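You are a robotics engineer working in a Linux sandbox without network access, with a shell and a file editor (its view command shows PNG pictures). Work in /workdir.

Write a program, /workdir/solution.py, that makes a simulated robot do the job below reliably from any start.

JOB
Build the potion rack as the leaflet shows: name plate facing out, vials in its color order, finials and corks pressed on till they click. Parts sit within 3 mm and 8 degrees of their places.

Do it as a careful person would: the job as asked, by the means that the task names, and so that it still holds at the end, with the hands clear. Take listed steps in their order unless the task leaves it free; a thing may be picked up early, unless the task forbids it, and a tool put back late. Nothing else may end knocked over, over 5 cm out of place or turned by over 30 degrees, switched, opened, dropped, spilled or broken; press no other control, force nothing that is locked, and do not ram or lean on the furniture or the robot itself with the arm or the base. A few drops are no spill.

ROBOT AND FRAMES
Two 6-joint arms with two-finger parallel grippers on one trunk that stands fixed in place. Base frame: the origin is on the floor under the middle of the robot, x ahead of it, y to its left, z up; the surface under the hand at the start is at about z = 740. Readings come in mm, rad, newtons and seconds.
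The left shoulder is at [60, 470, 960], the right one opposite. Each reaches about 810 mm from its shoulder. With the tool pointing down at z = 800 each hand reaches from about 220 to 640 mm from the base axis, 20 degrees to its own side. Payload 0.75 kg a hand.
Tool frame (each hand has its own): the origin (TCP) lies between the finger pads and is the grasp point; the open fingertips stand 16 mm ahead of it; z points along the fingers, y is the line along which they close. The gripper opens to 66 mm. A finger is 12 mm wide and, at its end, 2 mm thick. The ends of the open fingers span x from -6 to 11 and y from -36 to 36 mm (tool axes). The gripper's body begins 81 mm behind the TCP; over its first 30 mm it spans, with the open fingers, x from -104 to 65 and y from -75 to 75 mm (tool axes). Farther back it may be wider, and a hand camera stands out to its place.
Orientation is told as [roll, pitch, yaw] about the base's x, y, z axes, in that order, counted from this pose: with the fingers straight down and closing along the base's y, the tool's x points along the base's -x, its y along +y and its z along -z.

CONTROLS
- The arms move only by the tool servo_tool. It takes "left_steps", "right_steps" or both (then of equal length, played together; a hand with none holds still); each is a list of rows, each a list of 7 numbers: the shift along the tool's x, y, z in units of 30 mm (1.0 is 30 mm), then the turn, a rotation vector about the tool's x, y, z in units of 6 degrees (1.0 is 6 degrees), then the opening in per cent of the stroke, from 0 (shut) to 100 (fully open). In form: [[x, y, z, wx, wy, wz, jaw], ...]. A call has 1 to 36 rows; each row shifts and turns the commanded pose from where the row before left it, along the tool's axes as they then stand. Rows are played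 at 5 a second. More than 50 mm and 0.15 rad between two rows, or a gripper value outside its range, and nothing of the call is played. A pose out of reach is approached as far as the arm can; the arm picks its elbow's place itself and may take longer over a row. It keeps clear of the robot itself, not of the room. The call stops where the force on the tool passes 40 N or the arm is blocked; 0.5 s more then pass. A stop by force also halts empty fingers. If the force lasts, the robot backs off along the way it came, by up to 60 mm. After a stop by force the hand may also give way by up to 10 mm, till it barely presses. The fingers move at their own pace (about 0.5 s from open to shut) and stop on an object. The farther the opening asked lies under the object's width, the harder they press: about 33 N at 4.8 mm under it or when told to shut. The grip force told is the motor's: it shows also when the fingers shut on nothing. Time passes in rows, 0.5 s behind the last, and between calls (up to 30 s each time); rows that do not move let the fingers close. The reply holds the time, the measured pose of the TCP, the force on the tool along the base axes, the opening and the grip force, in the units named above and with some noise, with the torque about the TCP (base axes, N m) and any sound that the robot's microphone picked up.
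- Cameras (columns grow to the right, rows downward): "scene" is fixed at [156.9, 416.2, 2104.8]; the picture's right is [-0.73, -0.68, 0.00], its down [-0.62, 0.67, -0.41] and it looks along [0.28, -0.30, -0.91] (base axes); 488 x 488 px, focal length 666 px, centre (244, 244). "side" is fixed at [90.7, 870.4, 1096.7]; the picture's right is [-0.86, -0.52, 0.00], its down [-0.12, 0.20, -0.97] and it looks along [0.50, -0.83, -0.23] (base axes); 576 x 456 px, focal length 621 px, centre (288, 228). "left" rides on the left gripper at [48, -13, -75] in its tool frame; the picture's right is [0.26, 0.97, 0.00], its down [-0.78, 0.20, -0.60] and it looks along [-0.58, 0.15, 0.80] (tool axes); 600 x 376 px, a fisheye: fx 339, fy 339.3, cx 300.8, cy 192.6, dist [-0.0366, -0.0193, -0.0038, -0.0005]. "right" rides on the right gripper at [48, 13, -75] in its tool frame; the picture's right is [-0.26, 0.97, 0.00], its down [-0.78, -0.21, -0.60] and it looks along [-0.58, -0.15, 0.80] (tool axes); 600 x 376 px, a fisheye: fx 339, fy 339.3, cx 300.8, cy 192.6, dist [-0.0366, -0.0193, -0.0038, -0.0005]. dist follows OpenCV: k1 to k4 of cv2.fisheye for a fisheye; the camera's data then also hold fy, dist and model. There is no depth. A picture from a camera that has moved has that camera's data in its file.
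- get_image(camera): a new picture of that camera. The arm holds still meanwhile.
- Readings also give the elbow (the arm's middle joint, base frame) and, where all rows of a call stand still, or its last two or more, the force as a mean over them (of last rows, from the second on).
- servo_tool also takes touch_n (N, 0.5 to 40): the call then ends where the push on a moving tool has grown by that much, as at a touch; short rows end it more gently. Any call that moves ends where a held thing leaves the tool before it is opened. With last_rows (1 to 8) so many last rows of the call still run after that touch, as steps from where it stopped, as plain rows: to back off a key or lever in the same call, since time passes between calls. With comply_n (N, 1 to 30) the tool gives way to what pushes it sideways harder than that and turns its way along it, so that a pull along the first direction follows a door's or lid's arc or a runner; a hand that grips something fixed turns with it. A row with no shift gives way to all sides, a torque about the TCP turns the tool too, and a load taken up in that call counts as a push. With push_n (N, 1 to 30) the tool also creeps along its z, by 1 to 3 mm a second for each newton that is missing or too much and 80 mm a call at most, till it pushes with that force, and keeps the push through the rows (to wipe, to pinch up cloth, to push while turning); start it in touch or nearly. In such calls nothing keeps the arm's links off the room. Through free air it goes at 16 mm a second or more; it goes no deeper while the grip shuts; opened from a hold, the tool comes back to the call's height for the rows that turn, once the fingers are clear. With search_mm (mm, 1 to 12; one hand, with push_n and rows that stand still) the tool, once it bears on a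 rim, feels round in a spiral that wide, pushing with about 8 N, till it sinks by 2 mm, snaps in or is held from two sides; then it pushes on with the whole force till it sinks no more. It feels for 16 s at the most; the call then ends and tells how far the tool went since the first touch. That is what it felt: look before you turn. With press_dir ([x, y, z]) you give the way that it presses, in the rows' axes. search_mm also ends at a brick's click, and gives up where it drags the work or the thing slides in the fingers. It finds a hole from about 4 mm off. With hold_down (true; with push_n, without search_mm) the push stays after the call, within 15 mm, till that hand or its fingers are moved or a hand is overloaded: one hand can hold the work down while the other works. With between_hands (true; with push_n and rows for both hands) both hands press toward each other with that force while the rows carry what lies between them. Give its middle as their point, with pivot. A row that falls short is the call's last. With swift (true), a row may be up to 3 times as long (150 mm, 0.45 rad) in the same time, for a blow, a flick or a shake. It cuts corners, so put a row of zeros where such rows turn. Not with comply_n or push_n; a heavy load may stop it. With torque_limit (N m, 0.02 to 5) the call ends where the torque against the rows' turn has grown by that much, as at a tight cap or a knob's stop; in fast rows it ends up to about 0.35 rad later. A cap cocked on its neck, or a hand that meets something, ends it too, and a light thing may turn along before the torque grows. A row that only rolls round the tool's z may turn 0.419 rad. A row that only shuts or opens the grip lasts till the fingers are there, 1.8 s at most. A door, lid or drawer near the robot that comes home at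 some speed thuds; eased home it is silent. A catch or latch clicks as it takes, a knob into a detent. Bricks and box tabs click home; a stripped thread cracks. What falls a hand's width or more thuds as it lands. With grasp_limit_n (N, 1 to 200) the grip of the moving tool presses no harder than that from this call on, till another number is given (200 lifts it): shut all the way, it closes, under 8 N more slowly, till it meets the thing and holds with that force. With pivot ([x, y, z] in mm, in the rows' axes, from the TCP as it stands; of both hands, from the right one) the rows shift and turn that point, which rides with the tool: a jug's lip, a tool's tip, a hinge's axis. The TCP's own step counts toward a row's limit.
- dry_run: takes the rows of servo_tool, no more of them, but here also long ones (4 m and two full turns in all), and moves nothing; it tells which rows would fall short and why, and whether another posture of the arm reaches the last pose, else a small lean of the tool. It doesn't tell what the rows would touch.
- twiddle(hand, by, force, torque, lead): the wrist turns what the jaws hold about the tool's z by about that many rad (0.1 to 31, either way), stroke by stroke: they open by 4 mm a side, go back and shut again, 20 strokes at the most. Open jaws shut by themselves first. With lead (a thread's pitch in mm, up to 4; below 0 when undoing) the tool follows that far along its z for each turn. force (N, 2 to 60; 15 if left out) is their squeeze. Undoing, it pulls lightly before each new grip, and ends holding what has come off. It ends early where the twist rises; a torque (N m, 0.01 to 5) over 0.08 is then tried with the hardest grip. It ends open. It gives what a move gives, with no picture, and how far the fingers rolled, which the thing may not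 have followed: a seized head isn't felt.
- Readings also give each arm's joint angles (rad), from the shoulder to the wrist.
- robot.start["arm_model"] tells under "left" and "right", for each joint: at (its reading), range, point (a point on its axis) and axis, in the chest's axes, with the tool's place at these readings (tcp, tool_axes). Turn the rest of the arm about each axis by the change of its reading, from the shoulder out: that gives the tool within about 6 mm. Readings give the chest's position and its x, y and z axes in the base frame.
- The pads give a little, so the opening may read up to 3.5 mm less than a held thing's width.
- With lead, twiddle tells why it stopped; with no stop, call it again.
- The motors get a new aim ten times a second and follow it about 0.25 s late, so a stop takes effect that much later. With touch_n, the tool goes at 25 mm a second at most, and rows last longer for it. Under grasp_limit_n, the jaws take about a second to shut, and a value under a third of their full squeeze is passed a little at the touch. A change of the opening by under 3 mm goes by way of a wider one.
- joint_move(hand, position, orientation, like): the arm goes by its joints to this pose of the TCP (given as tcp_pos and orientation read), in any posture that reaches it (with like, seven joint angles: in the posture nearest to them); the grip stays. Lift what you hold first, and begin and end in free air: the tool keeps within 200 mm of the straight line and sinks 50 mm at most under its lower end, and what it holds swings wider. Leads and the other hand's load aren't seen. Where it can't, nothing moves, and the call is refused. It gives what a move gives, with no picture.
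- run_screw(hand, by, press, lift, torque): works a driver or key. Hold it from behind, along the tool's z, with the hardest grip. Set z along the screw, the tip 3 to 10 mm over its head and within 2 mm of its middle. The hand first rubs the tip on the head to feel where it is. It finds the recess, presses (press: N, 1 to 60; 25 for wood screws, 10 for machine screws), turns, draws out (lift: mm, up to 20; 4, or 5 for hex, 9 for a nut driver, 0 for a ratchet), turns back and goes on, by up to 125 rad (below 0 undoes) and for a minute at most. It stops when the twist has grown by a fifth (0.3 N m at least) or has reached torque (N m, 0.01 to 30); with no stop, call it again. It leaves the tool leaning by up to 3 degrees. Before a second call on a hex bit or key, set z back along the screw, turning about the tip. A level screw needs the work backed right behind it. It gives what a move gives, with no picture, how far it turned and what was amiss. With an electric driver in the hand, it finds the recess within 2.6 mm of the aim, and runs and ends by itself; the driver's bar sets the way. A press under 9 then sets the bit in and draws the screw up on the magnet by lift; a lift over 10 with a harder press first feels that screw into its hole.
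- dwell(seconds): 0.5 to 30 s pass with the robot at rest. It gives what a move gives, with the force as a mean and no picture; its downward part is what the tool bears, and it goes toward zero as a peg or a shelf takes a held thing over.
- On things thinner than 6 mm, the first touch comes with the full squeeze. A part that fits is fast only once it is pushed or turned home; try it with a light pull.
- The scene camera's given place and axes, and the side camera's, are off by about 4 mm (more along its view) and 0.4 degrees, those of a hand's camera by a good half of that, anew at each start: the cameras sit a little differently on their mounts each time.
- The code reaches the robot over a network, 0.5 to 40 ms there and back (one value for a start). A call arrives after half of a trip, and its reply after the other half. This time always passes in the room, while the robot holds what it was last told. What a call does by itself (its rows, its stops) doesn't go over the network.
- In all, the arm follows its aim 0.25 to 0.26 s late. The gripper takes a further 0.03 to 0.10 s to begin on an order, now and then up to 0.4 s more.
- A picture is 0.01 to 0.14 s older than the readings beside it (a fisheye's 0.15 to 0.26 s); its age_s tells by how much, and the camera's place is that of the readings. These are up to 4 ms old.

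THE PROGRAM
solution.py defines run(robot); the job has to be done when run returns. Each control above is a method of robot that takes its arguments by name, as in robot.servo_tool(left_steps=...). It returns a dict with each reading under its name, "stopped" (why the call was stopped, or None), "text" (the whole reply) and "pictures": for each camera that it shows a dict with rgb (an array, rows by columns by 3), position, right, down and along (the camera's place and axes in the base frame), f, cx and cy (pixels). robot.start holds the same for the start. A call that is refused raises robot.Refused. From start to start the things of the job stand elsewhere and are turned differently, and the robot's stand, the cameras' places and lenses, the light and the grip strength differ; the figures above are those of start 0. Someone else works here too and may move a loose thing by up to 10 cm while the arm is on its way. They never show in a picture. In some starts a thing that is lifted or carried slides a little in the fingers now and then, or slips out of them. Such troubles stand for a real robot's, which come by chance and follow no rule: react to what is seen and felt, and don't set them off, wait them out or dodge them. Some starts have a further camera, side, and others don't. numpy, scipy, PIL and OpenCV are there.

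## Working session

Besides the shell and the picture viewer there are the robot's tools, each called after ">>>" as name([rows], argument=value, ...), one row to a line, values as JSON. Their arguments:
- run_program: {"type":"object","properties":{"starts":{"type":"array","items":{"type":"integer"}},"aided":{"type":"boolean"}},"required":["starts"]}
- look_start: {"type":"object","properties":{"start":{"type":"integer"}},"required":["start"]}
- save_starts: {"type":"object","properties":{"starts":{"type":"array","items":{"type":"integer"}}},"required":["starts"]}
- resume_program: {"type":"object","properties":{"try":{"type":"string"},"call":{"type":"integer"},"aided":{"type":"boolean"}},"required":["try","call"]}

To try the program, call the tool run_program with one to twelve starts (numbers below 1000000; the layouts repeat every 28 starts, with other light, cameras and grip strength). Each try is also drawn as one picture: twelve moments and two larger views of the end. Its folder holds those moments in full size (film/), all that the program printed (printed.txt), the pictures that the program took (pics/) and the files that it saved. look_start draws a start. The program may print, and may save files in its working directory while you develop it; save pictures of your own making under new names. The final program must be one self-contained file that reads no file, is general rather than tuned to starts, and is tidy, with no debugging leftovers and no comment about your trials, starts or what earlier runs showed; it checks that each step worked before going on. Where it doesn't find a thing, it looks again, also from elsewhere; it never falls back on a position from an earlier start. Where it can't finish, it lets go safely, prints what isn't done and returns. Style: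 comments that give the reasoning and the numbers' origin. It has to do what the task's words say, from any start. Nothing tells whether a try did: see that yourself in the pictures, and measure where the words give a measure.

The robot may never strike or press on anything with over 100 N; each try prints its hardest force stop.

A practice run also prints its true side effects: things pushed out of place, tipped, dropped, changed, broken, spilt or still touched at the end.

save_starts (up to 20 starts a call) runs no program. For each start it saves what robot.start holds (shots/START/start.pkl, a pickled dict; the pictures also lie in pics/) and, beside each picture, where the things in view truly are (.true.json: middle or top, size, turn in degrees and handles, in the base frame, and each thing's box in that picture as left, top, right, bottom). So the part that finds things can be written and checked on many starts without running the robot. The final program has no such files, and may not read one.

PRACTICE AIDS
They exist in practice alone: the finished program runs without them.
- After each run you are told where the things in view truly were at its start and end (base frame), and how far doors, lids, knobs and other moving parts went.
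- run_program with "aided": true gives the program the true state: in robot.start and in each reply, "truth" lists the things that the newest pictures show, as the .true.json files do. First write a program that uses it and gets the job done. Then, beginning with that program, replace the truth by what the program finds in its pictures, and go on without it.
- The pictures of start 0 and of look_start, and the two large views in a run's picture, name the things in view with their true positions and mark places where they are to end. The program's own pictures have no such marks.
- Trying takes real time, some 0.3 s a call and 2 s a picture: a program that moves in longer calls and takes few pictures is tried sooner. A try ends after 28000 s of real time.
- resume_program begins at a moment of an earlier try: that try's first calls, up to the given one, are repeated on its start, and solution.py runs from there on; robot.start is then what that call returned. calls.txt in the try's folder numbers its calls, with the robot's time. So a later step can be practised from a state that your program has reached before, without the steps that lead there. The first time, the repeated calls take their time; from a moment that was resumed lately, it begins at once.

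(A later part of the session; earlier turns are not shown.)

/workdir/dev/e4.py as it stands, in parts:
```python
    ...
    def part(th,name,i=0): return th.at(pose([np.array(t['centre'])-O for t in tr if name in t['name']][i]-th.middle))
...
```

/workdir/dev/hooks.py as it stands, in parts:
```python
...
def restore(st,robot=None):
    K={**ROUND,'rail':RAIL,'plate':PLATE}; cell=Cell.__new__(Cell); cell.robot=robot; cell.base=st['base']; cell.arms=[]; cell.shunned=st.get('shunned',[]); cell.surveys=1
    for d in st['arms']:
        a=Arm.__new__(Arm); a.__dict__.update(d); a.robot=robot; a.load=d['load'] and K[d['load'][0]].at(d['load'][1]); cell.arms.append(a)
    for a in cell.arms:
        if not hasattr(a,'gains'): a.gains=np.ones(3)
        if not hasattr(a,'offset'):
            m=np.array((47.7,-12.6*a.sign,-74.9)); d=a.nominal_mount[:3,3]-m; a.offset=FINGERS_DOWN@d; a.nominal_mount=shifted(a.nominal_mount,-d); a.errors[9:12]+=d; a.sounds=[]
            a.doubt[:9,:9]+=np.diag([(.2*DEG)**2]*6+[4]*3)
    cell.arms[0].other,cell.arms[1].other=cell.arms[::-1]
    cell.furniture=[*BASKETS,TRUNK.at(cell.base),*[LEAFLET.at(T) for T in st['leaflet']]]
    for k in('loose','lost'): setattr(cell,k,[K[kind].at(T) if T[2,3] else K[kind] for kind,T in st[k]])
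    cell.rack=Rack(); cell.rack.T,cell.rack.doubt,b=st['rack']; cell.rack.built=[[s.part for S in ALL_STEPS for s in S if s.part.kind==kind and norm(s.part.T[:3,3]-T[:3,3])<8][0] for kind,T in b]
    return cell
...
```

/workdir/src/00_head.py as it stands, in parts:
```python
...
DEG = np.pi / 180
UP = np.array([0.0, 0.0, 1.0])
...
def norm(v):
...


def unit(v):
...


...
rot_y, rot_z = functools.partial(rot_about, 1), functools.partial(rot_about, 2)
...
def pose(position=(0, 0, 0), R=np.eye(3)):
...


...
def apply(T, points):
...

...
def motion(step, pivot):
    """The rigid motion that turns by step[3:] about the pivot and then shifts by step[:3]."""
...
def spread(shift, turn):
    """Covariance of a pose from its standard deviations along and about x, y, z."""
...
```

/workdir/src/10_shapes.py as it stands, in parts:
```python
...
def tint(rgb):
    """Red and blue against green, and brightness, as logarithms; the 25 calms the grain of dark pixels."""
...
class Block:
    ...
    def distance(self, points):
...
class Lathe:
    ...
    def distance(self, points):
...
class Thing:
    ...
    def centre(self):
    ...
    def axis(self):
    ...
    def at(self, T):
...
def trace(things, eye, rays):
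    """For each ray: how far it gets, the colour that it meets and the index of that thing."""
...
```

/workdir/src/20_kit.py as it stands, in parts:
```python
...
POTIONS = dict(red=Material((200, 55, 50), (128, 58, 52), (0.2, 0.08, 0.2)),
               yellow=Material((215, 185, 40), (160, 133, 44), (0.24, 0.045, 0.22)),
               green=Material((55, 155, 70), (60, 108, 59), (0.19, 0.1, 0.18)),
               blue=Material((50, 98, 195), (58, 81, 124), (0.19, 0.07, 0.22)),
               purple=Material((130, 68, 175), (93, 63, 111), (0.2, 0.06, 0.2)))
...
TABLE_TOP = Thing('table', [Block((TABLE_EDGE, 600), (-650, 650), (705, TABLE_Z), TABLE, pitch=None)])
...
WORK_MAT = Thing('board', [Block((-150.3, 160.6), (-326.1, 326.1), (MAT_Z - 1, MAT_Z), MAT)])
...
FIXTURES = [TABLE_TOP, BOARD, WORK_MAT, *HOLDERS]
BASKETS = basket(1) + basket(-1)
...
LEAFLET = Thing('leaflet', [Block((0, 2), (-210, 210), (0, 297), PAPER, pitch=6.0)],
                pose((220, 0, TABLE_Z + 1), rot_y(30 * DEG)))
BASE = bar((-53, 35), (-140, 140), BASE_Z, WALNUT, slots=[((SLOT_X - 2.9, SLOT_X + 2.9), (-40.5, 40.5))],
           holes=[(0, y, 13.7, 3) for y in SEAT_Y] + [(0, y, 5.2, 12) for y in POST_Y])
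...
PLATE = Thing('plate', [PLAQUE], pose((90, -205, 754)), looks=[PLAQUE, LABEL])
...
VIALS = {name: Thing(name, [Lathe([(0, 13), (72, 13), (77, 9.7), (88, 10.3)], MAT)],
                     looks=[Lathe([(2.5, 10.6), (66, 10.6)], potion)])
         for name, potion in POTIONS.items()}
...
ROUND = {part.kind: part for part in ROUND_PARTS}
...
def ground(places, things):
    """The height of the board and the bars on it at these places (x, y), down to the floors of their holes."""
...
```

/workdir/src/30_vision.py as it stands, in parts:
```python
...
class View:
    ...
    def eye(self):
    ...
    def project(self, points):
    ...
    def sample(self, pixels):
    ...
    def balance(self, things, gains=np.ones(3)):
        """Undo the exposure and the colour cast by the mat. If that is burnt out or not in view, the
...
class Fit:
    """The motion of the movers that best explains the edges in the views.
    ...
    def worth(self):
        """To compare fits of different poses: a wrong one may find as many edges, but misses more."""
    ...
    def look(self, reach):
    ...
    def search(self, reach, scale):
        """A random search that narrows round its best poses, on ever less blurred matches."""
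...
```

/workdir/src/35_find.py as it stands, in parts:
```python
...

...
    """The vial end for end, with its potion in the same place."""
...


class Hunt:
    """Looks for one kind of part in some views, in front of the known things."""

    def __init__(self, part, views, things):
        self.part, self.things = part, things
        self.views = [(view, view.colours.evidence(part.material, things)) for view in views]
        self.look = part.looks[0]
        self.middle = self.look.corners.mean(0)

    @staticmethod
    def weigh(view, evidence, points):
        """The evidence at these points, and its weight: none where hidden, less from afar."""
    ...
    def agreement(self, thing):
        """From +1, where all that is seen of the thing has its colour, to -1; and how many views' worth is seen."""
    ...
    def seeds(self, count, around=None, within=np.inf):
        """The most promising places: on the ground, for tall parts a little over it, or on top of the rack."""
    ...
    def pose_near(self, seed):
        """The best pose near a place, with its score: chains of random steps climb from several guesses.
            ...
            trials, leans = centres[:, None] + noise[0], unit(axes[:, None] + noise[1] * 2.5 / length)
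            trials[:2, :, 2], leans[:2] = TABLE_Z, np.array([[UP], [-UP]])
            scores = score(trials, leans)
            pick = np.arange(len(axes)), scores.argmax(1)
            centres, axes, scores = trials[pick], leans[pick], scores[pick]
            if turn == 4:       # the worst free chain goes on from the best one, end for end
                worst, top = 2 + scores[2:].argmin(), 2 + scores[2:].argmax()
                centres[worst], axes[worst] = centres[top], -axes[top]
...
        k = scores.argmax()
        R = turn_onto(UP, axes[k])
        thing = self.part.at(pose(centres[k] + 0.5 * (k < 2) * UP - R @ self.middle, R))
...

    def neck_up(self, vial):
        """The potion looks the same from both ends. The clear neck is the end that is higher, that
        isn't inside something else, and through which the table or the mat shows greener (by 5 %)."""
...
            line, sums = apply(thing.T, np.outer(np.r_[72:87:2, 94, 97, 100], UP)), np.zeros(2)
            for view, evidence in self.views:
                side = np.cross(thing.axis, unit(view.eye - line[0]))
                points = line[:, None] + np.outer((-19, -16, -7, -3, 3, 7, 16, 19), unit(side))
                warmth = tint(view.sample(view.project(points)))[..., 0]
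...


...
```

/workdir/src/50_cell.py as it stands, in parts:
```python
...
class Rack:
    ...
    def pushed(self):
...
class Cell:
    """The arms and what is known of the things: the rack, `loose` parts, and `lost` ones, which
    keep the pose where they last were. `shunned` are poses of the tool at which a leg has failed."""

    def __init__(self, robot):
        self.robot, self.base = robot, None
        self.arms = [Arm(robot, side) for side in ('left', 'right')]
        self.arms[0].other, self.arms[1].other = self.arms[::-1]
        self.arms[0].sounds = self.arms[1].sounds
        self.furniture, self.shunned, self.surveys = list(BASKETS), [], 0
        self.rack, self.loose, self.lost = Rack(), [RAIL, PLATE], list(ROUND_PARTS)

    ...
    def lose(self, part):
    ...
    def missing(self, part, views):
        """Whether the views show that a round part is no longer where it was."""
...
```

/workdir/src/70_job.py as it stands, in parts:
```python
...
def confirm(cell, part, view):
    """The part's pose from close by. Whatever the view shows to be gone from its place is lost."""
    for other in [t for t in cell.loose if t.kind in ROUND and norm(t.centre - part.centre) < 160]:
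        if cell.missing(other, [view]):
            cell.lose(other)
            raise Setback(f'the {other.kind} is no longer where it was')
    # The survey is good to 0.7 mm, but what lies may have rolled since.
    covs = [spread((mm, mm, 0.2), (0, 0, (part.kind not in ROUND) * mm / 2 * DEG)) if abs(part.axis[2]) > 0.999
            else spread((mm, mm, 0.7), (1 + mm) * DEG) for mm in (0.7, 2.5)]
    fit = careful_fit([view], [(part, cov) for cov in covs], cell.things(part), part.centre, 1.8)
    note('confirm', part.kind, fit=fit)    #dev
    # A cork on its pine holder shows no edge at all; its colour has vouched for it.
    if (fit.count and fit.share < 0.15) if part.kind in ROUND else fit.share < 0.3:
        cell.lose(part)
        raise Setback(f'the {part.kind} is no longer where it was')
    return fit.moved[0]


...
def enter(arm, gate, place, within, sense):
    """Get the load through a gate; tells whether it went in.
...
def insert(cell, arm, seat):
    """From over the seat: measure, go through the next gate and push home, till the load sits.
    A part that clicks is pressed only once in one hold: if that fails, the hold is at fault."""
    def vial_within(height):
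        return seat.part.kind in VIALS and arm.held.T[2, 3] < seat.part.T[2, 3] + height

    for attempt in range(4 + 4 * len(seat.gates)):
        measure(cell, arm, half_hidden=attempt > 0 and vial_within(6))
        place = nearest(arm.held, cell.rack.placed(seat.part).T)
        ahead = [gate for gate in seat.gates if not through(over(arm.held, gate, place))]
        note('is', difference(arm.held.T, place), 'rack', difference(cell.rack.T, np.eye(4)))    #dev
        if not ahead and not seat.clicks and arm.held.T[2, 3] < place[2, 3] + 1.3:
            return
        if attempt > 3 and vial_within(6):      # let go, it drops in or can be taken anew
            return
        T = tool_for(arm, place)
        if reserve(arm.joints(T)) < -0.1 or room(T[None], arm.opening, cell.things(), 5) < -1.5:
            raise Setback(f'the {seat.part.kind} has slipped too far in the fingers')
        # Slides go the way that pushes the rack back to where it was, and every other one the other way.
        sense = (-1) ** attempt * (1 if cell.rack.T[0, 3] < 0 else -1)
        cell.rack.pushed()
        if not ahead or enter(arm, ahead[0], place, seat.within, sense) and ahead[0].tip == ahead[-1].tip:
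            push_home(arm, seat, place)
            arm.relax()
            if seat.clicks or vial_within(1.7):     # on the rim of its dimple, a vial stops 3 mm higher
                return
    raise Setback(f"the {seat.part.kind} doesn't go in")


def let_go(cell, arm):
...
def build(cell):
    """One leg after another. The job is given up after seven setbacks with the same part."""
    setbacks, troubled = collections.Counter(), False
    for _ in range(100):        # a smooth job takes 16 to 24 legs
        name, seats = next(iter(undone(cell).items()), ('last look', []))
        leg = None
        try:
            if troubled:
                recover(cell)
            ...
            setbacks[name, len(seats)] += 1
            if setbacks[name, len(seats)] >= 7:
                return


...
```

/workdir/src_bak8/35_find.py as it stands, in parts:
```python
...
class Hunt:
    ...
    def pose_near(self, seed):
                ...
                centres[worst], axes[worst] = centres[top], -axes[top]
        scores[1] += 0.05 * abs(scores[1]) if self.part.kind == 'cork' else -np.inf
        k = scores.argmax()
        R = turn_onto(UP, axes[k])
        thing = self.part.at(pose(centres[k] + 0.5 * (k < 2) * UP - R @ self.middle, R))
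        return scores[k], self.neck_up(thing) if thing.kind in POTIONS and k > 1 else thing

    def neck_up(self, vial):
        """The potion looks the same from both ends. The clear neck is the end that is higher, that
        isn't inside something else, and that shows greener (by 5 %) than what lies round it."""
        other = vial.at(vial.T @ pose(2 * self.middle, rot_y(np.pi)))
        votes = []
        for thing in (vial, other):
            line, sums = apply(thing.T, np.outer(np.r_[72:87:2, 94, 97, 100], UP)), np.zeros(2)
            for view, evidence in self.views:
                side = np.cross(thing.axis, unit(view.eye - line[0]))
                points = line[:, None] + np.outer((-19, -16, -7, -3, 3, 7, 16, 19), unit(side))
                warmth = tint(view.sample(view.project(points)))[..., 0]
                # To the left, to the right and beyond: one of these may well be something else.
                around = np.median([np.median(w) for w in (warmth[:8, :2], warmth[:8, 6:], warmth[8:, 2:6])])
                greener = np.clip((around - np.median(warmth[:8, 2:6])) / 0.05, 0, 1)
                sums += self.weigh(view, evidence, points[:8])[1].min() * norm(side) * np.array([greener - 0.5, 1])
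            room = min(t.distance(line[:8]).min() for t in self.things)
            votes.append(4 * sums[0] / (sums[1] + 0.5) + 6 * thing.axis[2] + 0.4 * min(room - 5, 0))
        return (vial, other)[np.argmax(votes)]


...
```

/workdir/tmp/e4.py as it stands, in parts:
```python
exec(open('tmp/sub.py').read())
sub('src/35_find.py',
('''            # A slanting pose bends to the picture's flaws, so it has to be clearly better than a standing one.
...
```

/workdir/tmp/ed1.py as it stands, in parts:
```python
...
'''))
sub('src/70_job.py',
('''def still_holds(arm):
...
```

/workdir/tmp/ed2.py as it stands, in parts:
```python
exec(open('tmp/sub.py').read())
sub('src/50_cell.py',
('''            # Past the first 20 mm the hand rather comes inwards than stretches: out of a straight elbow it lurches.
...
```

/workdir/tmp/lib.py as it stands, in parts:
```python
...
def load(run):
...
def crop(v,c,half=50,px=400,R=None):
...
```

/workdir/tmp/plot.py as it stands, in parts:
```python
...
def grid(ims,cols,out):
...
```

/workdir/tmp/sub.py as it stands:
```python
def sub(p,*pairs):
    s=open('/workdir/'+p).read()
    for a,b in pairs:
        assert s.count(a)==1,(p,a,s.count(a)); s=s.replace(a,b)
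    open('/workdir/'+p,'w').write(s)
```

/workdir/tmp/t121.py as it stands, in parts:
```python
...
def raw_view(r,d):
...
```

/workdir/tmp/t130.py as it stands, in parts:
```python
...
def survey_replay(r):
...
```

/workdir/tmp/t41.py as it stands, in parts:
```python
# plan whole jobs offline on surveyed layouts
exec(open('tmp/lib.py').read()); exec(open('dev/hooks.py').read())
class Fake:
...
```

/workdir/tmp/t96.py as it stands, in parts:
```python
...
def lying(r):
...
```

```bash
cd /workdir
cat > tmp/e1.py <<'EOF'
exec(open('tmp/sub.py').read())
sub('src/35_find.py',
("""        scores[1] += 0.05 * abs(scores[1]) if self.part.kind == 'cork' else -np.inf
""","""        scores[1] += 0.05 * abs(scores[1]) if self.part.kind in ('cork', *VIALS) else -np.inf
"""),
("""        return scores[k], self.neck_up(thing) if thing.kind in POTIONS and k > 1 else thing
""","""        # Of a vial that stands, the potion's height has told which end is up.
        return scores[k], self.neck_up(thing) if thing.kind in VIALS and abs(thing.axis[2]) < 0.95 else thing
"""),
("""        isn't inside something else, and that shows greener (by 5 %) than what lies round it.\"\"\"
        other = vial.at(vial.T @ pose(2 * self.middle, rot_y(np.pi)))
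        votes = []
        for thing in (vial, other):
            line, sums = apply(thing.T, np.outer(np.r_[72:87:2, 94, 97, 100], UP)), np.zeros(2)
            for view, evidence in self.views:
                side = np.cross(thing.axis, unit(view.eye - line[0]))
                points = line[:, None] + np.outer((-19, -16, -7, -3, 3, 7, 16, 19), unit(side))
                warmth = tint(view.sample(view.project(points)))[..., 0]
                # To the left, to the right and beyond: one of these may well be something else.
                around = np.median([np.median(w) for w in (warmth[:8, :2], warmth[:8, 6:], warmth[8:, 2:6])])
                greener = np.clip((around - np.median(warmth[:8, 2:6])) / 0.05, 0, 1)
                sums += self.weigh(view, evidence, points[:8])[1].min() * norm(side) * np.array([greener - 0.5, 1])
            room = min(t.distance(line[:8]).min() for t in self.things)
            votes.append(4 * sums[0] / (sums[1] + 0.5) + 6 * thing.axis[2] + 0.4 * min(room - 5, 0))
        return (vial, other)[np.argmax(votes)]
""","""        isn't inside something else, and through which the table or the mat shows greener (by 5 %).\"\"\"
        votes, ends = [], (vial, upended(vial))
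        neck = np.pad(np.ones((8, 4), bool), ((0, 3), (2, 2)))      # in a grid that reaches beyond and beside it
        for thing in ends:
            line, sums = apply(thing.T, np.outer(np.r_[72:87:2, 94, 97, 100], UP)), np.zeros(2)
            for view, evidence in self.views:
                side = np.cross(thing.axis, unit(view.eye - line[0]))
                points = line[:, None] + np.outer((-19, -16, -7, -3, 3, 7, 16, 19), unit(side))
                warmth = tint(view.sample(view.project(points)))[..., 0]
                weight = self.weigh(view, evidence, points)[1] * (side @ side)
                behind = trace(self.things, view.eye, unit(points - view.eye).reshape(-1, 3))[2].reshape(neck.shape)
                for plain in ((behind == self.things.index(t)) & (weight > 0) for t in (TABLE_TOP, WORK_MAT)):
                    if plain[neck].mean() > 0.8 and plain[~neck].mean() > 0.5:
                        greener = np.median(warmth[plain & ~neck]) - np.median(warmth[plain & neck])
                        sums += weight.max() * np.array([np.clip(greener / 0.05, 0, 1) - 0.5, 1])
            room = min(t.distance(line[:8]).min() for t in self.things)     # the neck itself takes up 10 mm
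            votes.append(4 * sums[0] / (sums[1] + 0.5) + 6 * thing.axis[2] + 0.4 * min(room - 7, 0))
        note('  neck', vial.kind, *votes)    #dev
        return ends[np.argmax(votes)]
"""),
("""class Hunt:
""","""def upended(vial):
    \"\"\"The vial end for end, with its potion in the same place.\"\"\"
    return vial.at(vial.T @ pose(2 * vial.looks[0].corners.mean(0), rot_y(np.pi)))


class Hunt:
"""))
EOF
python3 tmp/e1.py && cat > tmp/t137.py <<'EOF'
exec(open('/workdir/tmp/t130.py').read().split("if __name__")[0])
LOG=[]
def note(*a,fit=None): LOG.append(a)
D=pickle.load(open('/workdir/tmp/lying.pkl','rb')); S=pickle.load(open('/workdir/tmp/strips.pkl','rb')); rng=np.random.default_rng(0)
for i,e in enumerate(D):
    p=VIALS[e['kind']].at(e['T']); ns=[q['n'] for q in S if q['case']==i]
    if not ns: continue
    things=[*FIXTURES,BASE,*[KINDS[k].at(T) for k,T in e['built']],*BASKETS,*[LEAFLET.at(T) for T in e['leaflet']],*[KINDS[k].at(T) for k,T in e['others']]]
    V=[raw_view(e['r'],d) for d in e['views'] if d['n'] in ns]
    for v in V: v.balance(things)
    h=Hunt(p,V,things); all_=h.views; o=[]
    h.neck_up(p); full=LOG[-1][2]-LOG[-1][3]
    for v in all_: h.views=[v]; h.neck_up(p); o.append(LOG[-1][2]-LOG[-1][3])
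    h.views=[]; h.neck_up(p)
    print(e['r'][4:],e['kind'],p.centre.round(),'prior %.1f all %.1f'%(LOG[-1][2]-LOG[-1][3],full),'single',np.sort(o).round(1)[:7],flush=True)
exec(open('/workdir/tmp/t132.py').read().split('\n',1)[1]); print(LOG[-4:])
EOF
OMP_NUM_THREADS=1 timeout 560 python3 tmp/t137.py
```

```text
start5 green [ 28. 380. 754.] prior 0.7 all 2.2 single [0.7 0.7 1.8 2. ]
start5 blue [-32. 386. 754.] prior 1.3 all 2.8 single [1.3 1.3 1.9 2.2 2.3 2.5]
start63 blue [210. 167. 778.] prior 10.7 all 11.1 single [10.7 10.7 10.7 10.7 10.7 10.7 10.7]
start63 blue [-120.  127.  763.] prior -0.0 all -0.9 single [-0.9]
start72 red [210. 118. 757.] prior 3.8 all 3.8 single [3.8 3.8 3.8 3.8 3.8 3.8 3.8]
start72 red [-113.   12.  765.] prior 0.1 all 1.9 single [1.9]
start76 blue [ 45. 376. 753.] prior 1.3 all 2.7 single [1.3 1.3 2.3 2.5]
start104 blue [ 45. 376. 754.] prior 1.4 all 2.9 single [1.4 1.4 1.4 1.4 1.4 1.4 2.5]
start104 blue [-112.   -1.  765.] prior -0.0 all 1.7 single [1.7]
start109 yellow [-191.  375.  755.] prior -0.0 all 1.8 single [-0.3 -0.1 -0.   0.7  2.3]
start109 yellow [-97. 131. 764.] prior -2.2 all -2.2 single [-2.2]
start110 purple [ 33. 379. 754.] prior 0.9 all 2.4 single [0.9 0.9 0.9 0.9 0.9 0.9 0.9]
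start110 purple [  5. 424. 754.] prior -0.1 all 2.6 single [1.3 1.9 2. ]
start117 green [ 28. 380. 754.] prior 0.9 all 2.4 single [0.9 0.9 0.9 1.3 1.3 2.  2.1]
start117 blue [-32. 386. 754.] prior 1.7 all 3.3 single [1.7 1.7 1.7 2.2 2.2 2.3 2.7]
start117 green [-118.   -1.  764.] prior 0.0 all 1.9 single [1.9]
start128 red [210. 119. 757.] prior 3.4 all 3.4 single [3.4 3.4 3.4 3.4 3.4 3.4 3.4]
start137 yellow [-192.  374.  753.] prior -0.0 all 2.1 single [-0.   0.3  0.6  2. ]
start119 blue [209. 171. 780.] prior 10.9 all 10.9 single [10.9 10.9 10.9 10.9 10.9 10.9 10.9]
start132 blue [ 46. 375. 753.] prior 1.8 all 3.5 single [1.8 1.8 1.8 1.8 1.8 2.3 2.4]
start132 blue [-112.   -2.  764.] prior 0.0 all 2.6 single [2.6]
start145 green [ 28. 380. 754.] prior 1.0 all 2.5 single [1.  1.  2.1 2.3]
start145 blue [-32. 386. 754.] prior 1.8 all 3.4 single [1.8 1.8 1.8 1.8 2.6 2.7 2.8]
start145 green [-114.   -1.  764.] prior 0.0 all 1.9 single [1.9]
start147 blue [212. 162. 774.] prior 9.8 all 9.8 single [9.8 9.8 9.8 9.8 9.8 9.8 9.8]
start147 blue [-118.  125.  764.] prior -0.0 all 2.2 single [2.2]
start156 red [210. 118. 757.] prior 3.6 all 3.6 single [3.6 3.6 3.6 3.6 3.6 3.6 3.6]
start156 red [-115.   13.  764.] prior -0.0 all 1.1 single [1.1]
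start160 blue [ 46. 376. 754.] prior 1.6 all 3.1 single [1.6 1.6 1.6 1.6 1.6 2.7 2.9]
start160 blue [-114.   -0.  764.] prior -0.0 all 2.7 single [2.7]
start165 yellow [-191.  375.  755.] prior 0.2 all 2.0 single [-0.1  0.2  0.2  0.4  0.9  2.2]
start166 purple [ 33. 379. 754.] prior 1.0 all 2.1 single [0.6 0.6 1.  1.  1.  1.  1. ]
start166 purple [-120.   77.  764.] prior -0.0 all 2.8 single [2.8]
start147 blue [211. 166. 777.] prior 11.3 all 12.0 single [11.3 11.3 11.3 11.3 11.3 11.3 11.3]
start147 blue [-113.  127.  764.] prior -0.1 all 2.2 single [2.2]
start160 blue [ 45. 375. 754.] prior 1.6 all 3.0 single [1.6 1.6 1.6 2.6 2.8]
start160 blue [-115.   -7.  764.] prior -0.0 all 2.7 single [2.7]
[ 52.05 359.7  753.82] [ 0.02 -1.    0.06]
[-115.56    2.85  795.  ] [ 0.  0. -1.]
[('  neck', 'blue', np.float64(1.4551619740274615), np.float64(-1.203360800342486)), ('  neck', 'blue', np.float64(-0.013448290625522672), np.float64(0.01344829062552274)), ('  neck', 'purple', np.float64(-0.39716671757320515), np.float64(0.4832180802897186)), ('  neck', 'purple', np.float64(-0.6578621229196706), np.float64(-2.8124792388258424))]
```

```bash
cd /workdir && cat > tmp/t138.py <<'EOF'
exec(open('/workdir/tmp/t132.py').read().split("if __name__=='__main__'")[0])
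V=[W[506],W[509]]; h=Hunt(VIALS['purple'],V,things)
keep=Hunt.neck_up
def spy(self,vial):
    neck=np.pad(np.ones((8,4),bool),((0,3),(2,2)))
    for thing in (vial,upended(vial)):
        line=apply(thing.T,np.outer(np.r_[72:87:2,94,97,100],UP))
        print(thing.centre,thing.axis,sorted((round(float(t.distance(line[:8]).min()),1),t.kind) for t in self.things)[:2])
        for view,ev in self.views:
            side=np.cross(thing.axis,unit(view.eye-line[0])); points=line[:,None]+np.outer((-19,-16,-7,-3,3,7,16,19),unit(side))
            w=tint(view.sample(view.project(points)))[...,0]; weight=self.weigh(view,ev,points)[1]*(side@side)
            b=trace(self.things,view.eye,unit(points-view.eye).reshape(-1,3))[2].reshape(neck.shape); plain=(b==0)&(weight>0)
            print('   ',plain[neck].mean(),plain[~neck].mean(),weight.max(),np.median(w[plain&~neck])-np.median(w[plain&neck]) if plain[neck].any() else None)
    return keep(self,vial)
Hunt.neck_up=spy
for s in h.seeds(3,np.array([33,379,753]),140): print('seed',s); sc,t=h.pose_near(s); print(sc,t.centre,t.axis)
EOF
OMP_NUM_THREADS=1 timeout 560 python3 tmp/t138.py
```

```text
seed [ 52. 352. 752.]
[ 51.77 380.6  754.82] [ 0.04  1.   -0.08] [(9.5, 'basket'), (11.4, 'table')]
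    0.75 0.5535714285714286 0.8075122212484575 0.045544937
    1.0 0.5535714285714286 0.2776173647414483 0.028012916
[ 50.98 361.18 756.4 ] [-0.04 -1.    0.08] [(7.4, 'bar'), (8.2, 'board')]
    0.0 0.0 0.536985713882828 None
    0.75 0.39285714285714285 0.7061246998189432 0.058577478
1879.0838078008712 [ 50.98 361.18 756.4 ] [-0.04 -1.    0.08]
```

```bash
cd /workdir && cat > tmp/e2.py <<'EOF'
exec(open('tmp/sub.py').read())
sub('src/35_find.py',
("if plain[neck].mean() > 0.8 and plain[~neck].mean() > 0.5:","if plain[neck].mean() > 0.7 and plain[~neck].mean() > 0.45:"),
("""            room = min(t.distance(line[:8]).min() for t in self.things)     # the neck itself takes up 10 mm
            votes.append(4 * sums[0] / (sums[1] + 0.5) + 6 * thing.axis[2] + 0.4 * min(room - 7, 0))
""","""            # The neck takes up 10 mm round its axis, and a level vial may seem to slope by up to 6 degrees.
            room = min(t.distance(line[:8]).min() for t in self.things)
            votes.append(4 * sums[0] / (sums[1] + 0.5) + 12 * max(thing.axis[2] - 0.1, 0) + 0.4 * min(room - 9, 0))
"""))
EOF
python3 tmp/e2.py; OMP_NUM_THREADS=1 timeout 560 python3 tmp/t137.py | awk '{ $2=""; print }' | cut -c1-120
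```

```text
start5  [ 28. 380. 754.] prior 1.8 all 3.3 single [1.8 1.8 2.9 3. ]
start5  [-32. 386. 754.] prior 2.2 all 3.6 single [2.2 2.2 2.8 3.1 3.1 3.4]
start63  [210. 167. 778.] prior 10.3 all 10.7 single [10.3 10.3 10.3 10.3 10.3 10.3 10.3]
start63  [-120. 127. 763.] prior 0.0 all -0.9 single [-0.9]
start72  [210. 118. 757.] prior 3.6 all 3.6 single [3.6 3.6 3.6 3.6 3.6 3.6 3.6]
start72  [-113. 12. 765.] prior 0.0 all 1.8 single [1.8]
start76  [ 45. 376. 753.] prior 2.5 all 4.0 single [2.5 2.5 3.6 3.7]
start104  [ 45. 376. 754.] prior 2.5 all 4.0 single [2.5 2.5 2.5 2.5 2.5 2.5 3.5]
start104  [-112. -1. 765.] prior 0.0 all 1.8 single [1.8]
start109  [-191. 375. 755.] prior 0.0 all 1.9 single [-0.3 -0.1 0. 0.7 2.3]
start109  [-97. 131. 764.] prior -2.9 all -2.9 single [-2.9]
start110  [ 33. 379. 754.] prior 2.0 all 4.4 single [2. 2. 2. 2. 2. 2. 2.]
start110  [ 5. 424. 754.] prior 0.0 all 2.7 single [1.4 2. 2.1]
start117  [ 28. 380. 754.] prior 1.9 all 4.4 single [1.9 1.9 1.9 2.3 2.3 3. 4. ]
start117  [-32. 386. 754.] prior 2.5 all 4.1 single [2.5 2.5 2.9 2.9 3.1 3.4 3.4]
start117  [-118. -1. 764.] prior 0.0 all 1.9 single [1.9]
start128  [210. 119. 757.] prior 3.3 all 3.3 single [3.3 3.3 3.3 3.3 3.3 3.3 3.3]
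start137  [-192. 374. 753.] prior 0.0 all 2.1 single [0. 0.3 0.7 2.1]
start119  [209. 171. 780.] prior 10.5 all 10.5 single [10.5 10.5 10.5 10.5 10.5 10.5 10.5]
start132  [ 46. 375. 753.] prior 2.6 all 4.3 single [2.6 2.6 2.6 2.6 2.6 3.2 3.2]
start132  [-112. -2. 764.] prior 0.0 all 2.6 single [2.6]
start145  [ 28. 380. 754.] prior 2.1 all 3.6 single [2.1 2.9 3.1 3.3]
start145  [-32. 386. 754.] prior 2.5 all 4.2 single [2.5 2.5 2.5 3.3 3.4 3.5 3.6]
start145  [-114. -1. 764.] prior 0.0 all 1.9 single [1.9]
start147  [212. 162. 774.] prior 9.1 all 9.1 single [9.1 9.1 9.1 9.1 9.1 9.1 9.1]
start147  [-118. 125. 764.] prior 0.0 all 2.2 single [2.2]
start156  [210. 118. 757.] prior 3.4 all 3.4 single [3.4 3.4 3.4 3.4 3.4 3.4 3.4]
start156  [-115. 13. 764.] prior 0.0 all 1.1 single [1.1]
start160  [ 46. 376. 754.] prior 2.6 all 5.5 single [2.6 2.6 2.6 2.6 3.6 3.8 4. ]
start160  [-114. -0. 764.] prior 0.0 all 2.7 single [2.7]
start165  [-191. 375. 755.] prior 0.0 all 1.7 single [-0.3 0. 0. 0.4 0.7 2. ]
start166  [ 33. 379. 754.] prior 2.0 all 4.0 single [1.6 1.6 2. 2. 2. 2. 2. ]
start166  [-120. 77. 764.] prior 0.0 all 2.8 single [2.8]
start147  [211. 166. 777.] prior 10.9 all 11.6 single [10.9 10.9 10.9 10.9 10.9 10.9 10.9]
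start147  [-113. 127. 764.] prior 0.0 all 2.3 single [2.3]
start160  [ 45. 375. 754.] prior 2.6 all 4.1 single [2.6 2.6 2.6 3.6 3.8]
start160  [-115. -7. 764.] prior 0.0 all 2.7 single [2.7]
[  379.46 752.71] [-0.02 1. -0.05]
[-115.56  795. ] [ 0. 0. -1.]
[('  'blue', np.float64(1.4686102646529842), np.float64(-1.2168090909680087)), (' neck', 'blue', np.float64(0.0), np.flo
```

```bash
cd /workdir && cat > tmp/t139.py <<'EOF'
exec(open('/workdir/tmp/t130.py').read().split("if __name__")[0])
r='029_start180'; cell,V,rest=survey_replay(r); ims=[]
near=[p for p in cell.loose if p.kind in ROUND and norm(p.centre-PLATE.centre)<160]
print([(p.kind,p.centre.round(1).tolist(),p.axis.round(1).tolist()) for p in near])
for f in rest[:14]:
    arm=cell.arms['right' in os.path.basename(f)]; cell.robot.f=f; v=arm.look(cell.rack,[*cell.furniture,*cell.loose])
    A=[Hunt(p,[v],cell.things(p)).agreement(p) for p in near]
    print(os.path.basename(f),v.eye.round(),np.round(A,2).tolist())
    p=max(near,key=lambda p:p.centre[0]); im,_=crop(v,p.centre,45,220); ims.append(im)
grid(ims,7,'/workdir/tmp/a.png')
EOF
OMP_NUM_THREADS=1 timeout 560 python3 tmp/t139.py
```

```text
[('cork', [-5.1, -247.5, 763.0], [0.0, 0.0, 1.0]), ('cork', [174.9, -189.2, 752.0], [0.0, 0.0, -1.0])]
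059_right.png [  77. -285.  931.] [[0.0, 0.0], [-0.01, 1.03]]
065_right.png [ 105. -308. 1000.] [[0.92, 0.19], [0.75, 0.58]]
069_right.png [ -3. -44. 903.] [[0.09, 0.92], [0.1, 0.63]]
074_left.png [ 34.  -9. 896.] [[1.0, 0.3], [0.88, 0.73]]
079_right.png [ 102. -199.  954.] [[0.0, 0.0], [-0.55, 0.97]]
085_right.png [  46. -150.  999.] [[0.0, 0.0], [0.42, 0.53]]
089_right.png [ 199. -413.  903.] [[0.88, 0.46], [0.24, 0.72]]
094_left.png [ 31.  -5. 894.] [[1.0, 0.1], [0.88, 0.75]]
099_right.png [  77. -289.  929.] [[0.0, 0.0], [-0.04, 1.05]]
105_right.png [ 105. -303. 1001.] [[0.98, 0.03], [0.68, 0.58]]
108_right.png [ -1. -42. 899.] [[0.07, 0.93], [0.13, 0.65]]
113_left.png [ 27.  -9. 894.] [[0.87, 0.19], [0.86, 0.71]]
118_right.png [ 102. -197.  950.] [[0.0, 0.0], [0.58, 1.09]]
126_right.png [-26.  22. 896.] [[0.0, 0.0], [0.0, 0.0]]
```

View /workdir/tmp/a.png

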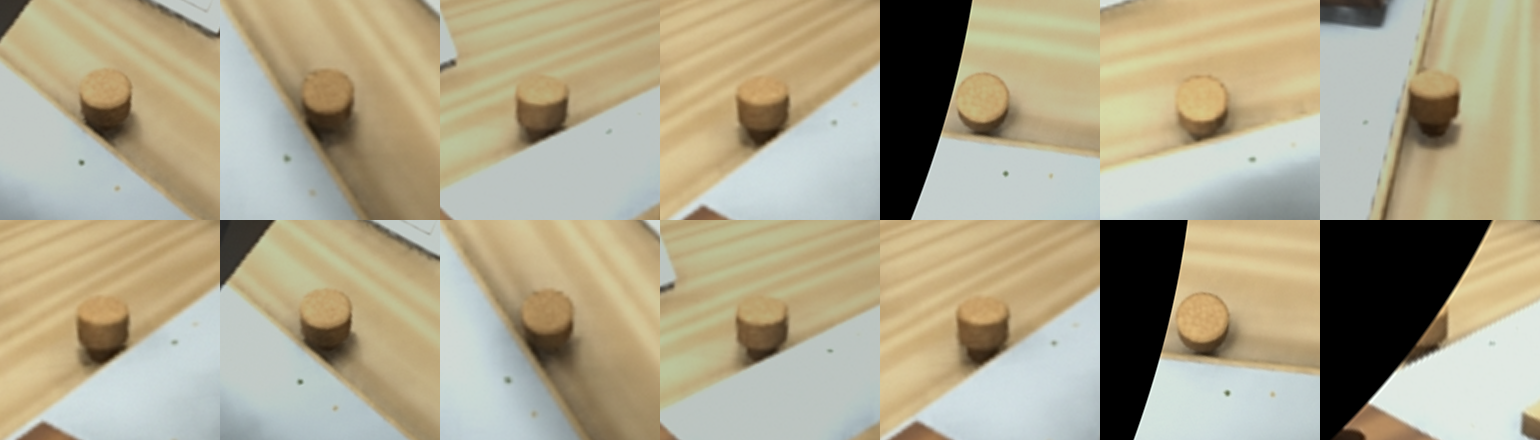

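```bash
cd /workdir && sed -n 122,215p src/30_vision.py; cat > tmp/t140.py <<'EOF'
exec(open('/workdir/tmp/t130.py').read().split("if __name__")[0])
r='029_start180'; cell,V,rest=survey_replay(r); rng=np.random.default_rng(0)
p=max([p for p in cell.loose if p.kind in ROUND and norm(p.centre-PLATE.centre)<160],key=lambda p:p.centre[0]); up=p.at(pose((*p.centre[:2],740))); P=[]
def edge(p,v,without):
    f=Fit([v],[p],cell.things(without),p.centre,spread((.7,.7,.3),0)); return f.share,f.count,f.worth()
for f in rest[:13]:
    arm=cell.arms['right' in os.path.basename(f)]; cell.robot.f=f; v=arm.look(cell.rack,[*cell.furniture,*cell.loose])
    print(os.path.basename(f),np.round(Hunt(p,[v],cell.things(p)).agreement(p),2),np.round(edge(p,v,p),2),np.round(edge(up,v,p),2),np.round(Hunt(up,[v],cell.things(p)).agreement(up),2))
    for k in range(60):
        part=list(ROUND.values())[rng.integers(4,8)]; xy=v.eye[:2]+rng.uniform(-160,160,2); q=part.at(pose((*xy,ground(xy[None],cell.things())[0])))
        if min(t.distance(q.centre) for t in cell.loose)>25 and cell.missing(q,[v]): P.append((part.kind,*edge(q,v,None)))
for k in('cork','finial','post','purple'):
    A=np.array([x[1:] for x in P if x[0]==k]); print(k,len(A),np.percentile(A,[50,90,99,100],axis=0).round(2).T.tolist())
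EOF
OMP_NUM_THREADS=1 timeout 560 python3 tmp/t140.py
```

```text
    match /= (0.5 * np.minimum(norm(step), 110) * light)[:, None]
    gradient = np.stack([((view.project(points + 0.05 * e) - pixels) * across).sum(1) / 0.05 for e in np.eye(3)], 1)
    # Edges show 0.18 px inside their darker side.
    bias = -0.18 * np.sign(step.sum(1))
    return np.c_[gradient, np.cross(points - pivot, gradient)], match, bias, pixels


class Fit:
    """The motion of the movers that best explains the edges in the views.

    cov is how far they may be off, as shift and turn about the pivot. Afterwards M is the motion,
    share the part of the edge points that were found, and info what the edges tell of the pose.
    """

    def __init__(self, views, movers, scenery, pivot, cov):
        self.views, self.movers, self.scenery, self.pivot = views, movers, scenery, np.asarray(pivot, float)
        self.cov, self.prior = cov, np.linalg.inv(cov)
        self.step, self.info, self.share, self.count = np.zeros(6), np.zeros((6, 6)), 0.0, 0
        slopes = self.look(1)[0]
        if len(slopes) < 6:
            return
        doubt = np.percentile(norm(slopes @ np.linalg.cholesky(cov)), 80)
        reach = 2.5 * doubt
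        while reach > 4:
            self.search(int(min(reach, 70)) + 2, reach / (2.5 * doubt))
            reach = min(reach, 70) / 3
        for window in (2.0, 1.2, 1.0):
            self.refine(window)

    @property
    def M(self):
        return motion(self.step, self.pivot)

    @property
    def moved(self):
        return [t.at(self.M @ t.T) for t in self.movers]

    def worth(self):
        """To compare fits of different poses: a wrong one may find as many edges, but misses more."""
        return self.count * self.share ** 2

    def look(self, reach):
        found = [probe(v, self.moved, self.scenery, self.pivot + self.step[:3], reach) for v in self.views]
        return [np.concatenate(column) for column in zip(*found)]

    def search(self, reach, scale):
        """A random search that narrows round its best poses, on ever less blurred matches."""
        slopes, match = self.look(reach)[:2]
        if len(slopes) < 6:
            return
        rng = np.random.default_rng(0)
        some = rng.permutation(len(slopes))[:350]
        slopes, match = slopes[some].astype(np.float32), np.minimum(match[some], 0.7).astype(np.float32)
        root = np.linalg.cholesky(self.cov).T * scale
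        trials = np.vstack([np.zeros(6), rng.standard_normal((int(60 * reach), 6)) @ root])
        for blur in np.maximum(reach / np.array([5, 8, 13, 20]), 1):
            soft = cv2.GaussianBlur(cv2.dilate(match, np.ones((1, int(blur) | 1), np.uint8)), (0, 1), blur)
            soft[:, [0, -1]] = 0
            index = np.clip(2 * (trials.astype(np.float32) @ slopes.T + reach) + 0.5, 0, soft.shape[1] - 1)
            total = trials + self.step
            score = (soft[np.arange(len(soft)), index.astype(int)].sum(1)
                     - 0.002 * len(soft) * ((total @ self.prior) * total).sum(1))
            best = trials[np.argsort(-score)[:30]]
            noise = rng.standard_normal((600, 30)) @ (best - best.mean(0)) / 9
            noise += rng.standard_normal((600, 6)) @ root / 20
            trials = np.vstack([best, best[rng.integers(0, 30, 600)] + noise])
        self.step = self.step + trials[0]

    def refine(self, window):
        """Least squares on the nearest strong edge of each point, with strays weighted down."""
        slopes, match, bias, self.pixels = self.look(5)
        if len(slopes) < 6:
            self.share = self.count = 0
            return
        offsets = np.arange(-4.5, 4.6, 0.5)
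        left, mid, right = match[:, :-2], match[:, 1:-1], match[:, 2:]
        peaks = np.where((mid >= left) & (mid > right) & (mid > 0.15), np.minimum(mid, 1), 0)
        i, j = np.arange(len(mid)), (peaks * np.exp(-0.5 * (offsets / (1.5 * window)) ** 2)).argmax(1)
        bend = np.minimum(left[i, j] - 2 * mid[i, j] + right[i, j], -1e-6)
        gap = offsets[j] + np.clip(0.25 * (left[i, j] - right[i, j]) / bend, -0.5, 0.5) - bias
        change = np.zeros(6)
        for _ in range(6):
            # Neighbouring points err alike, so each counts as if it were good to 1 px only.
            weight = np.minimum(2 * peaks[i, j], 1) / (1 + ((gap - slopes @ change) / window) ** 2) ** 2
            self.info = slopes.T @ (weight[:, None] * slopes)
            change = np.linalg.solve(self.info + self.prior, slopes.T @ (weight * gap) - self.prior @ self.step)
        self.step = self.step + change
        self.found = (peaks[i, j] > 0) & (abs(gap - slopes @ change) < 1.2)
        self.count, self.share = int(self.found.sum()), float(self.found.mean())


def careful_fit(views, guesses, scenery, pivot, margin):
    """The fit of a part from the first guess (pose and cov), unless a later, bolder one finds clearly
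    more edges: those more easily catch on wrong ones."""
059_right.png [-0.01  1.03] [ 0.28 17.    1.32] [ 0.41 13.    2.15] [0.05 1.07]
065_right.png [0.75 0.58] [ 0.41 22.    3.65] [0.44 8.   1.58] [0.93 0.7 ]
069_right.png [0.1  0.63] [ 0.26 15.    1.04] [0.17 5.   0.14] [-0.25  0.75]
074_left.png [0.88 0.73] [ 0.3  19.    1.73] [ 0.69 27.   12.94] [0.71 0.8 ]
079_right.png [-0.55  0.97] [0.17 9.   0.25] [0.58 7.   2.38] [-0.57  1.08]
085_right.png [0.42 0.53] [0.19 9.   0.33] [0.13 2.   0.04] [0.49 0.57]
089_right.png [0.24 0.72] [ 0.32 23.    2.35] [ 0.9  27.   21.87] [0.25 0.8 ]
094_left.png [0.88 0.75] [ 0.31 18.    1.73] [ 0.83 29.   19.91] [0.74 0.8 ]
099_right.png [-0.04  1.05] [ 0.31 20.    1.89] [ 0.37 11.    1.48] [-0.01  1.08]
105_right.png [0.68 0.58] [ 0.43 23.    4.33] [0.53 8.   2.28] [0.89 0.69]
108_right.png [0.13 0.65] [ 0.42 25.    4.49] [ 0.84 31.   21.76] [-0.12  0.75]
113_left.png [0.86 0.71] [ 0.38 24.    3.48] [ 0.86 30.   22.04] [0.73 0.78]
118_right.png [0.58 1.09] [ 0.41 22.    3.65] [0.58 7.   2.38] [0.63 1.2 ]
cork 42 [[0.01, 0.27, 0.39, 0.4], [0.5, 5.9, 13.59, 14.0], [0.0, 0.43, 2.1, 2.24]]
finial 46 [[0.02, 0.15, 0.31, 0.31], [1.0, 5.5, 9.55, 10.0], [0.0, 0.15, 0.93, 0.98]]
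post 34 [[0.04, 0.1, 0.11, 0.11], [4.0, 10.7, 12.0, 12.0], [0.01, 0.1, 0.14, 0.14]]
purple 50 [[0.04, 0.14, 0.3, 0.32], [4.0, 13.0, 20.06, 23.0], [0.01, 0.22, 1.73, 2.35]]
```

```bash
cd /workdir && cat > tmp/t141.py <<'EOF'
import glob,re,collections
C=collections.defaultdict(lambda:[0,0]); tot=0; long=[]
for f in sorted(glob.glob('/workdir/runs/02[0-8]_start*/log.txt')):
    kind=None; k=0; low=False
    for l in open(f):
        if '== PLAN' in l:
            new=l.split()[4]
            if new!=kind: k=0
            kind=new; low=False; tot+= kind in('red','yellow','green','blue','purple') and 'SEAT' in l
        if kind in('red','yellow','green','blue','purple'):
            m=re.search(r' is \[(\S+) (\S+) (\S+) ',l)
            if m: low=float(m[3])<7
            if ' dip ' in l and low:
                C[k][0]+=1; C[k][1]+='True' in l; k+=1
                if k==3: long.append((f.split('/')[3],kind))
print(tot,dict(C),long)
EOF
python3 tmp/t141.py; grep -v -E 'look|TEXT' runs/026_start156/log.txt | awk '/== PLAN green/{p=1} /== PLAN blue/{p=0} p' | cut -c1-150 | head -50
```

```text
257 {0: [55, 37], 1: [15, 9], 2: [5, 2], 3: [2, 0], 4: [2, 0], 5: [1, 0], 6: [1, 0], 7: [1, 0], 8: [1, 0]} [('022_start116', 'purple'), ('022_start134', 'blue'), ('023_start130', 'blue'), ('023_start130', 'purple'), ('026_start149', 'red')]
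 366   707 == PLAN green [-125.2 154.9 795.0] tilt 0 left cost 2.0 pick [-125.7 154.4 823.5] h49 t22 put [-0.6 1.4 838.5] h-80 t22 SEAT 3.1s
 370   722 confirm green fit#35 [370] share 0.67 n 58 [0.2 -0.2 0.1 | -0.0 -0.0 0.0] | est-true [0.0 -0.4 0.1] tilt 0
 371   725 at [0.9 -1.2 -0.0 | 0.1 -0.3 0.1]
 372   726 gripped 24.70 | est-true [0.1 -0.0 -0.4] tilt 1
 383   747 measure green 2 fit#36 [380, 383] share 0.90 n 157 [0.9 -0.8 2.5 | 0.8 -0.3 0.0] in hand [26.9 1.0 67.2]
 383   747 is [0.5 0.4 85.8 | 0.3 -0.5 0.0] rack [-0.3 0.8 0.0 | -0.0 -0.0 -0.1] | est-true [-0.2 -0.0 0.8] tilt 1
 384   750 hover [-0.7 0.5 -2.5 | 0.5 -0.1 -0.1]
 385   752 slid [0.4 2.5 -5.0] [2.8 -3.7 2.0]
 386   754 dip [-1.1 3.1 -12.2] [-5.8 4.6 0.8] True
 387   757 down [0.4 0.2 1.0 | -0.2 0.0 0.3] [1.3 -1.3 1.9]
 388   759 down [-0.3 -2.0 2.9 | -0.6 0.4 0.1] [-4.9 6.5 9.3]
 389   760 press 3 [0.1 -2.3 2.7 | -0.4 0.4 0.3] [-5.6 4.9 14.0]
 395   765 measure green 1 fit#37 [395] share 0.66 n 27 [-0.4 0.5 -0.0 | 2.4 0.7 -0.0] in hand [28.4 0.1 63.3]
 395   765 is [-0.7 0.4 3.8 | 2.2 1.1 0.0] rack [-0.4 0.8 0.0 | -0.0 -0.0 -0.1] | est-true [-0.2 -0.4 1.8] tilt 2
 404   775 hover [0.2 0.6 0.4 | -0.2 0.6 0.8]
 405   776 dip [0.4 0.6 -2.4] [0.7 0.2 5.3] True
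 406   778 down [0.2 0.7 0.8 | 0.0 0.0 -0.1] [8.7 -9.0 -2.1]
 407   779 press 3 [0.2 0.7 0.6 | 0.0 -0.1 -0.2] [0.3 0.3 7.9]
 415   789   ends 0.94 0.77 0.05 1.08
 415   789 left green rack [-0.4 1.2 0.0 | -0.0 -0.0 0.2] fit#38 [413, 415] share 0.80 n 45 [-0.0 1.2 1.5 | -1.2 -0.4 -0.0] | est-true [-0.4 1.4 2.5] 
 415   789 !! SETBACK the green isn't home yet
 417   792    recovered; lost []
 417   792 == PLAN green [-0.4 2.4 811.5] tilt 1 right cost 1.1 pick [-0.6 2.3 840.0] h94 t21 put [-0.6 0.6 838.5] h75 t22 SEAT 2.9s
 421   805 confirm green fit#39 [421] share 0.42 n 24 [0.4 -1.1 -0.0 | 0.0 0.0 -0.0] | est-true [-0.0 0.4 2.4] tilt 0
 425   811 at [0.3 0.2 0.7 | -0.6 0.3 -0.0]
 426   812 gripped 24.60 | est-true [-0.1 0.1 2.5] tilt 1
 434   822 measure green 2 fit#40 [431, 434] share 0.63 n 47 [-0.2 0.3 -2.2 | -0.6 0.1 -0.0] in hand [28.2 0.5 69.8]
 434   822 is [1.3 -1.0 -0.9 | -1.8 -0.2 -0.0] rack [0.1 0.7 0.0 | -0.0 -0.0 -0.0] | est-true [-0.7 0.1 0.1] tilt 1
 440   828   ends 0.74 1.23 0.15 1.68
 440   828 left green rack [0.5 0.8 0.0 | -0.0 -0.0 0.1] fit#41 [438, 440] share 0.72 n 83 [0.6 0.1 -0.7 | -0.9 -0.1 -0.0] | est-true [0.1 -0.0 0.3] t
```

```bash
cd /workdir && cat > tmp/e3.py <<'EOF'
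exec(open('tmp/sub.py').read())
sub('src/70_job.py',
("""        if cell.missing(other, [view]):
            cell.lose(other)
""","""        # A part that was missed before and then found there after all only shows badly.
        badly = any(t.kind == other.kind and norm(t.centre - other.centre) < 8 for t in cell.missed)
        if not badly and cell.missing(other, [view]):
            cell.missed.append(other)
            cell.lose(other)
"""),
("half_hidden=attempt > 0 and vial_within(6))","half_hidden=vial_within(6))"),
("""        cell.rack.pushed()
        if not ahead or enter(arm, ahead[0], place, seat.within, sense) and ahead[0].tip == ahead[-1].tip:
""","""        cell.rack.pushed()
        if ahead and vial_within(6):
            # The rail may stand a millimetre off the dimples. After two misses the vial is tilted in the
            # rail's hole, to a new side each time, which moves its bottom by that much.
            tries = cell.rim_tries[seat.part] = cell.rim_tries[seat.part] + 1
            tilt = (tries > 2) * 1.3 * DEG * rot_z(2.4 * tries)[0]
            place = motion(np.r_[0, 0, 0, tilt], place[:3, 3] + 44 * UP) @ place
        if not ahead or enter(arm, ahead[0], place, seat.within, sense) and ahead[0].tip == ahead[-1].tip:
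"""),
("The job is given up after seven setbacks with the same part.","The job is given up after ten setbacks with the same part."),
("if setbacks[name, len(seats)] >= 7:","if setbacks[name, len(seats)] >= 10:"),
("for _ in range(100):        # a smooth","for _ in range(120):        # a smooth"))
sub('src/50_cell.py',
("""    keep the pose where they last were. `shunned` are poses of the tool at which a leg has failed.\"\"\"
""","""    keep the pose where they last were. `shunned` are poses of the tool at which a leg has failed,
    `missed` are parts that a close view didn't show, and `rim_tries` counts the tries at each dimple.\"\"\"
"""),
("""        self.furniture, self.shunned, self.surveys = list(BASKETS), [], 0
""","""        self.furniture, self.surveys = list(BASKETS), 0
        self.shunned, self.missed, self.rim_tries = [], [], collections.Counter()
"""))
sub('dev/hooks.py',("cell.surveys=1\n","cell.surveys=1; cell.missed=[]; cell.rim_tries=collections.Counter()\n"))
EOF
python3 tmp/e3.py && grep -n "inverted" src/70_job.py
```

```text
312:            hunt, inverted = Hunt(part, views, others + hands), part.at(part.T @ pose(2 * part.middle, rot_y(np.pi)))
313:            note('  ends', *hunt.agreement(part), *hunt.agreement(inverted))    #dev
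314:            part = inverted if hunt.agreement(inverted)[0] > hunt.agreement(part)[0] + 0.1 else part
```

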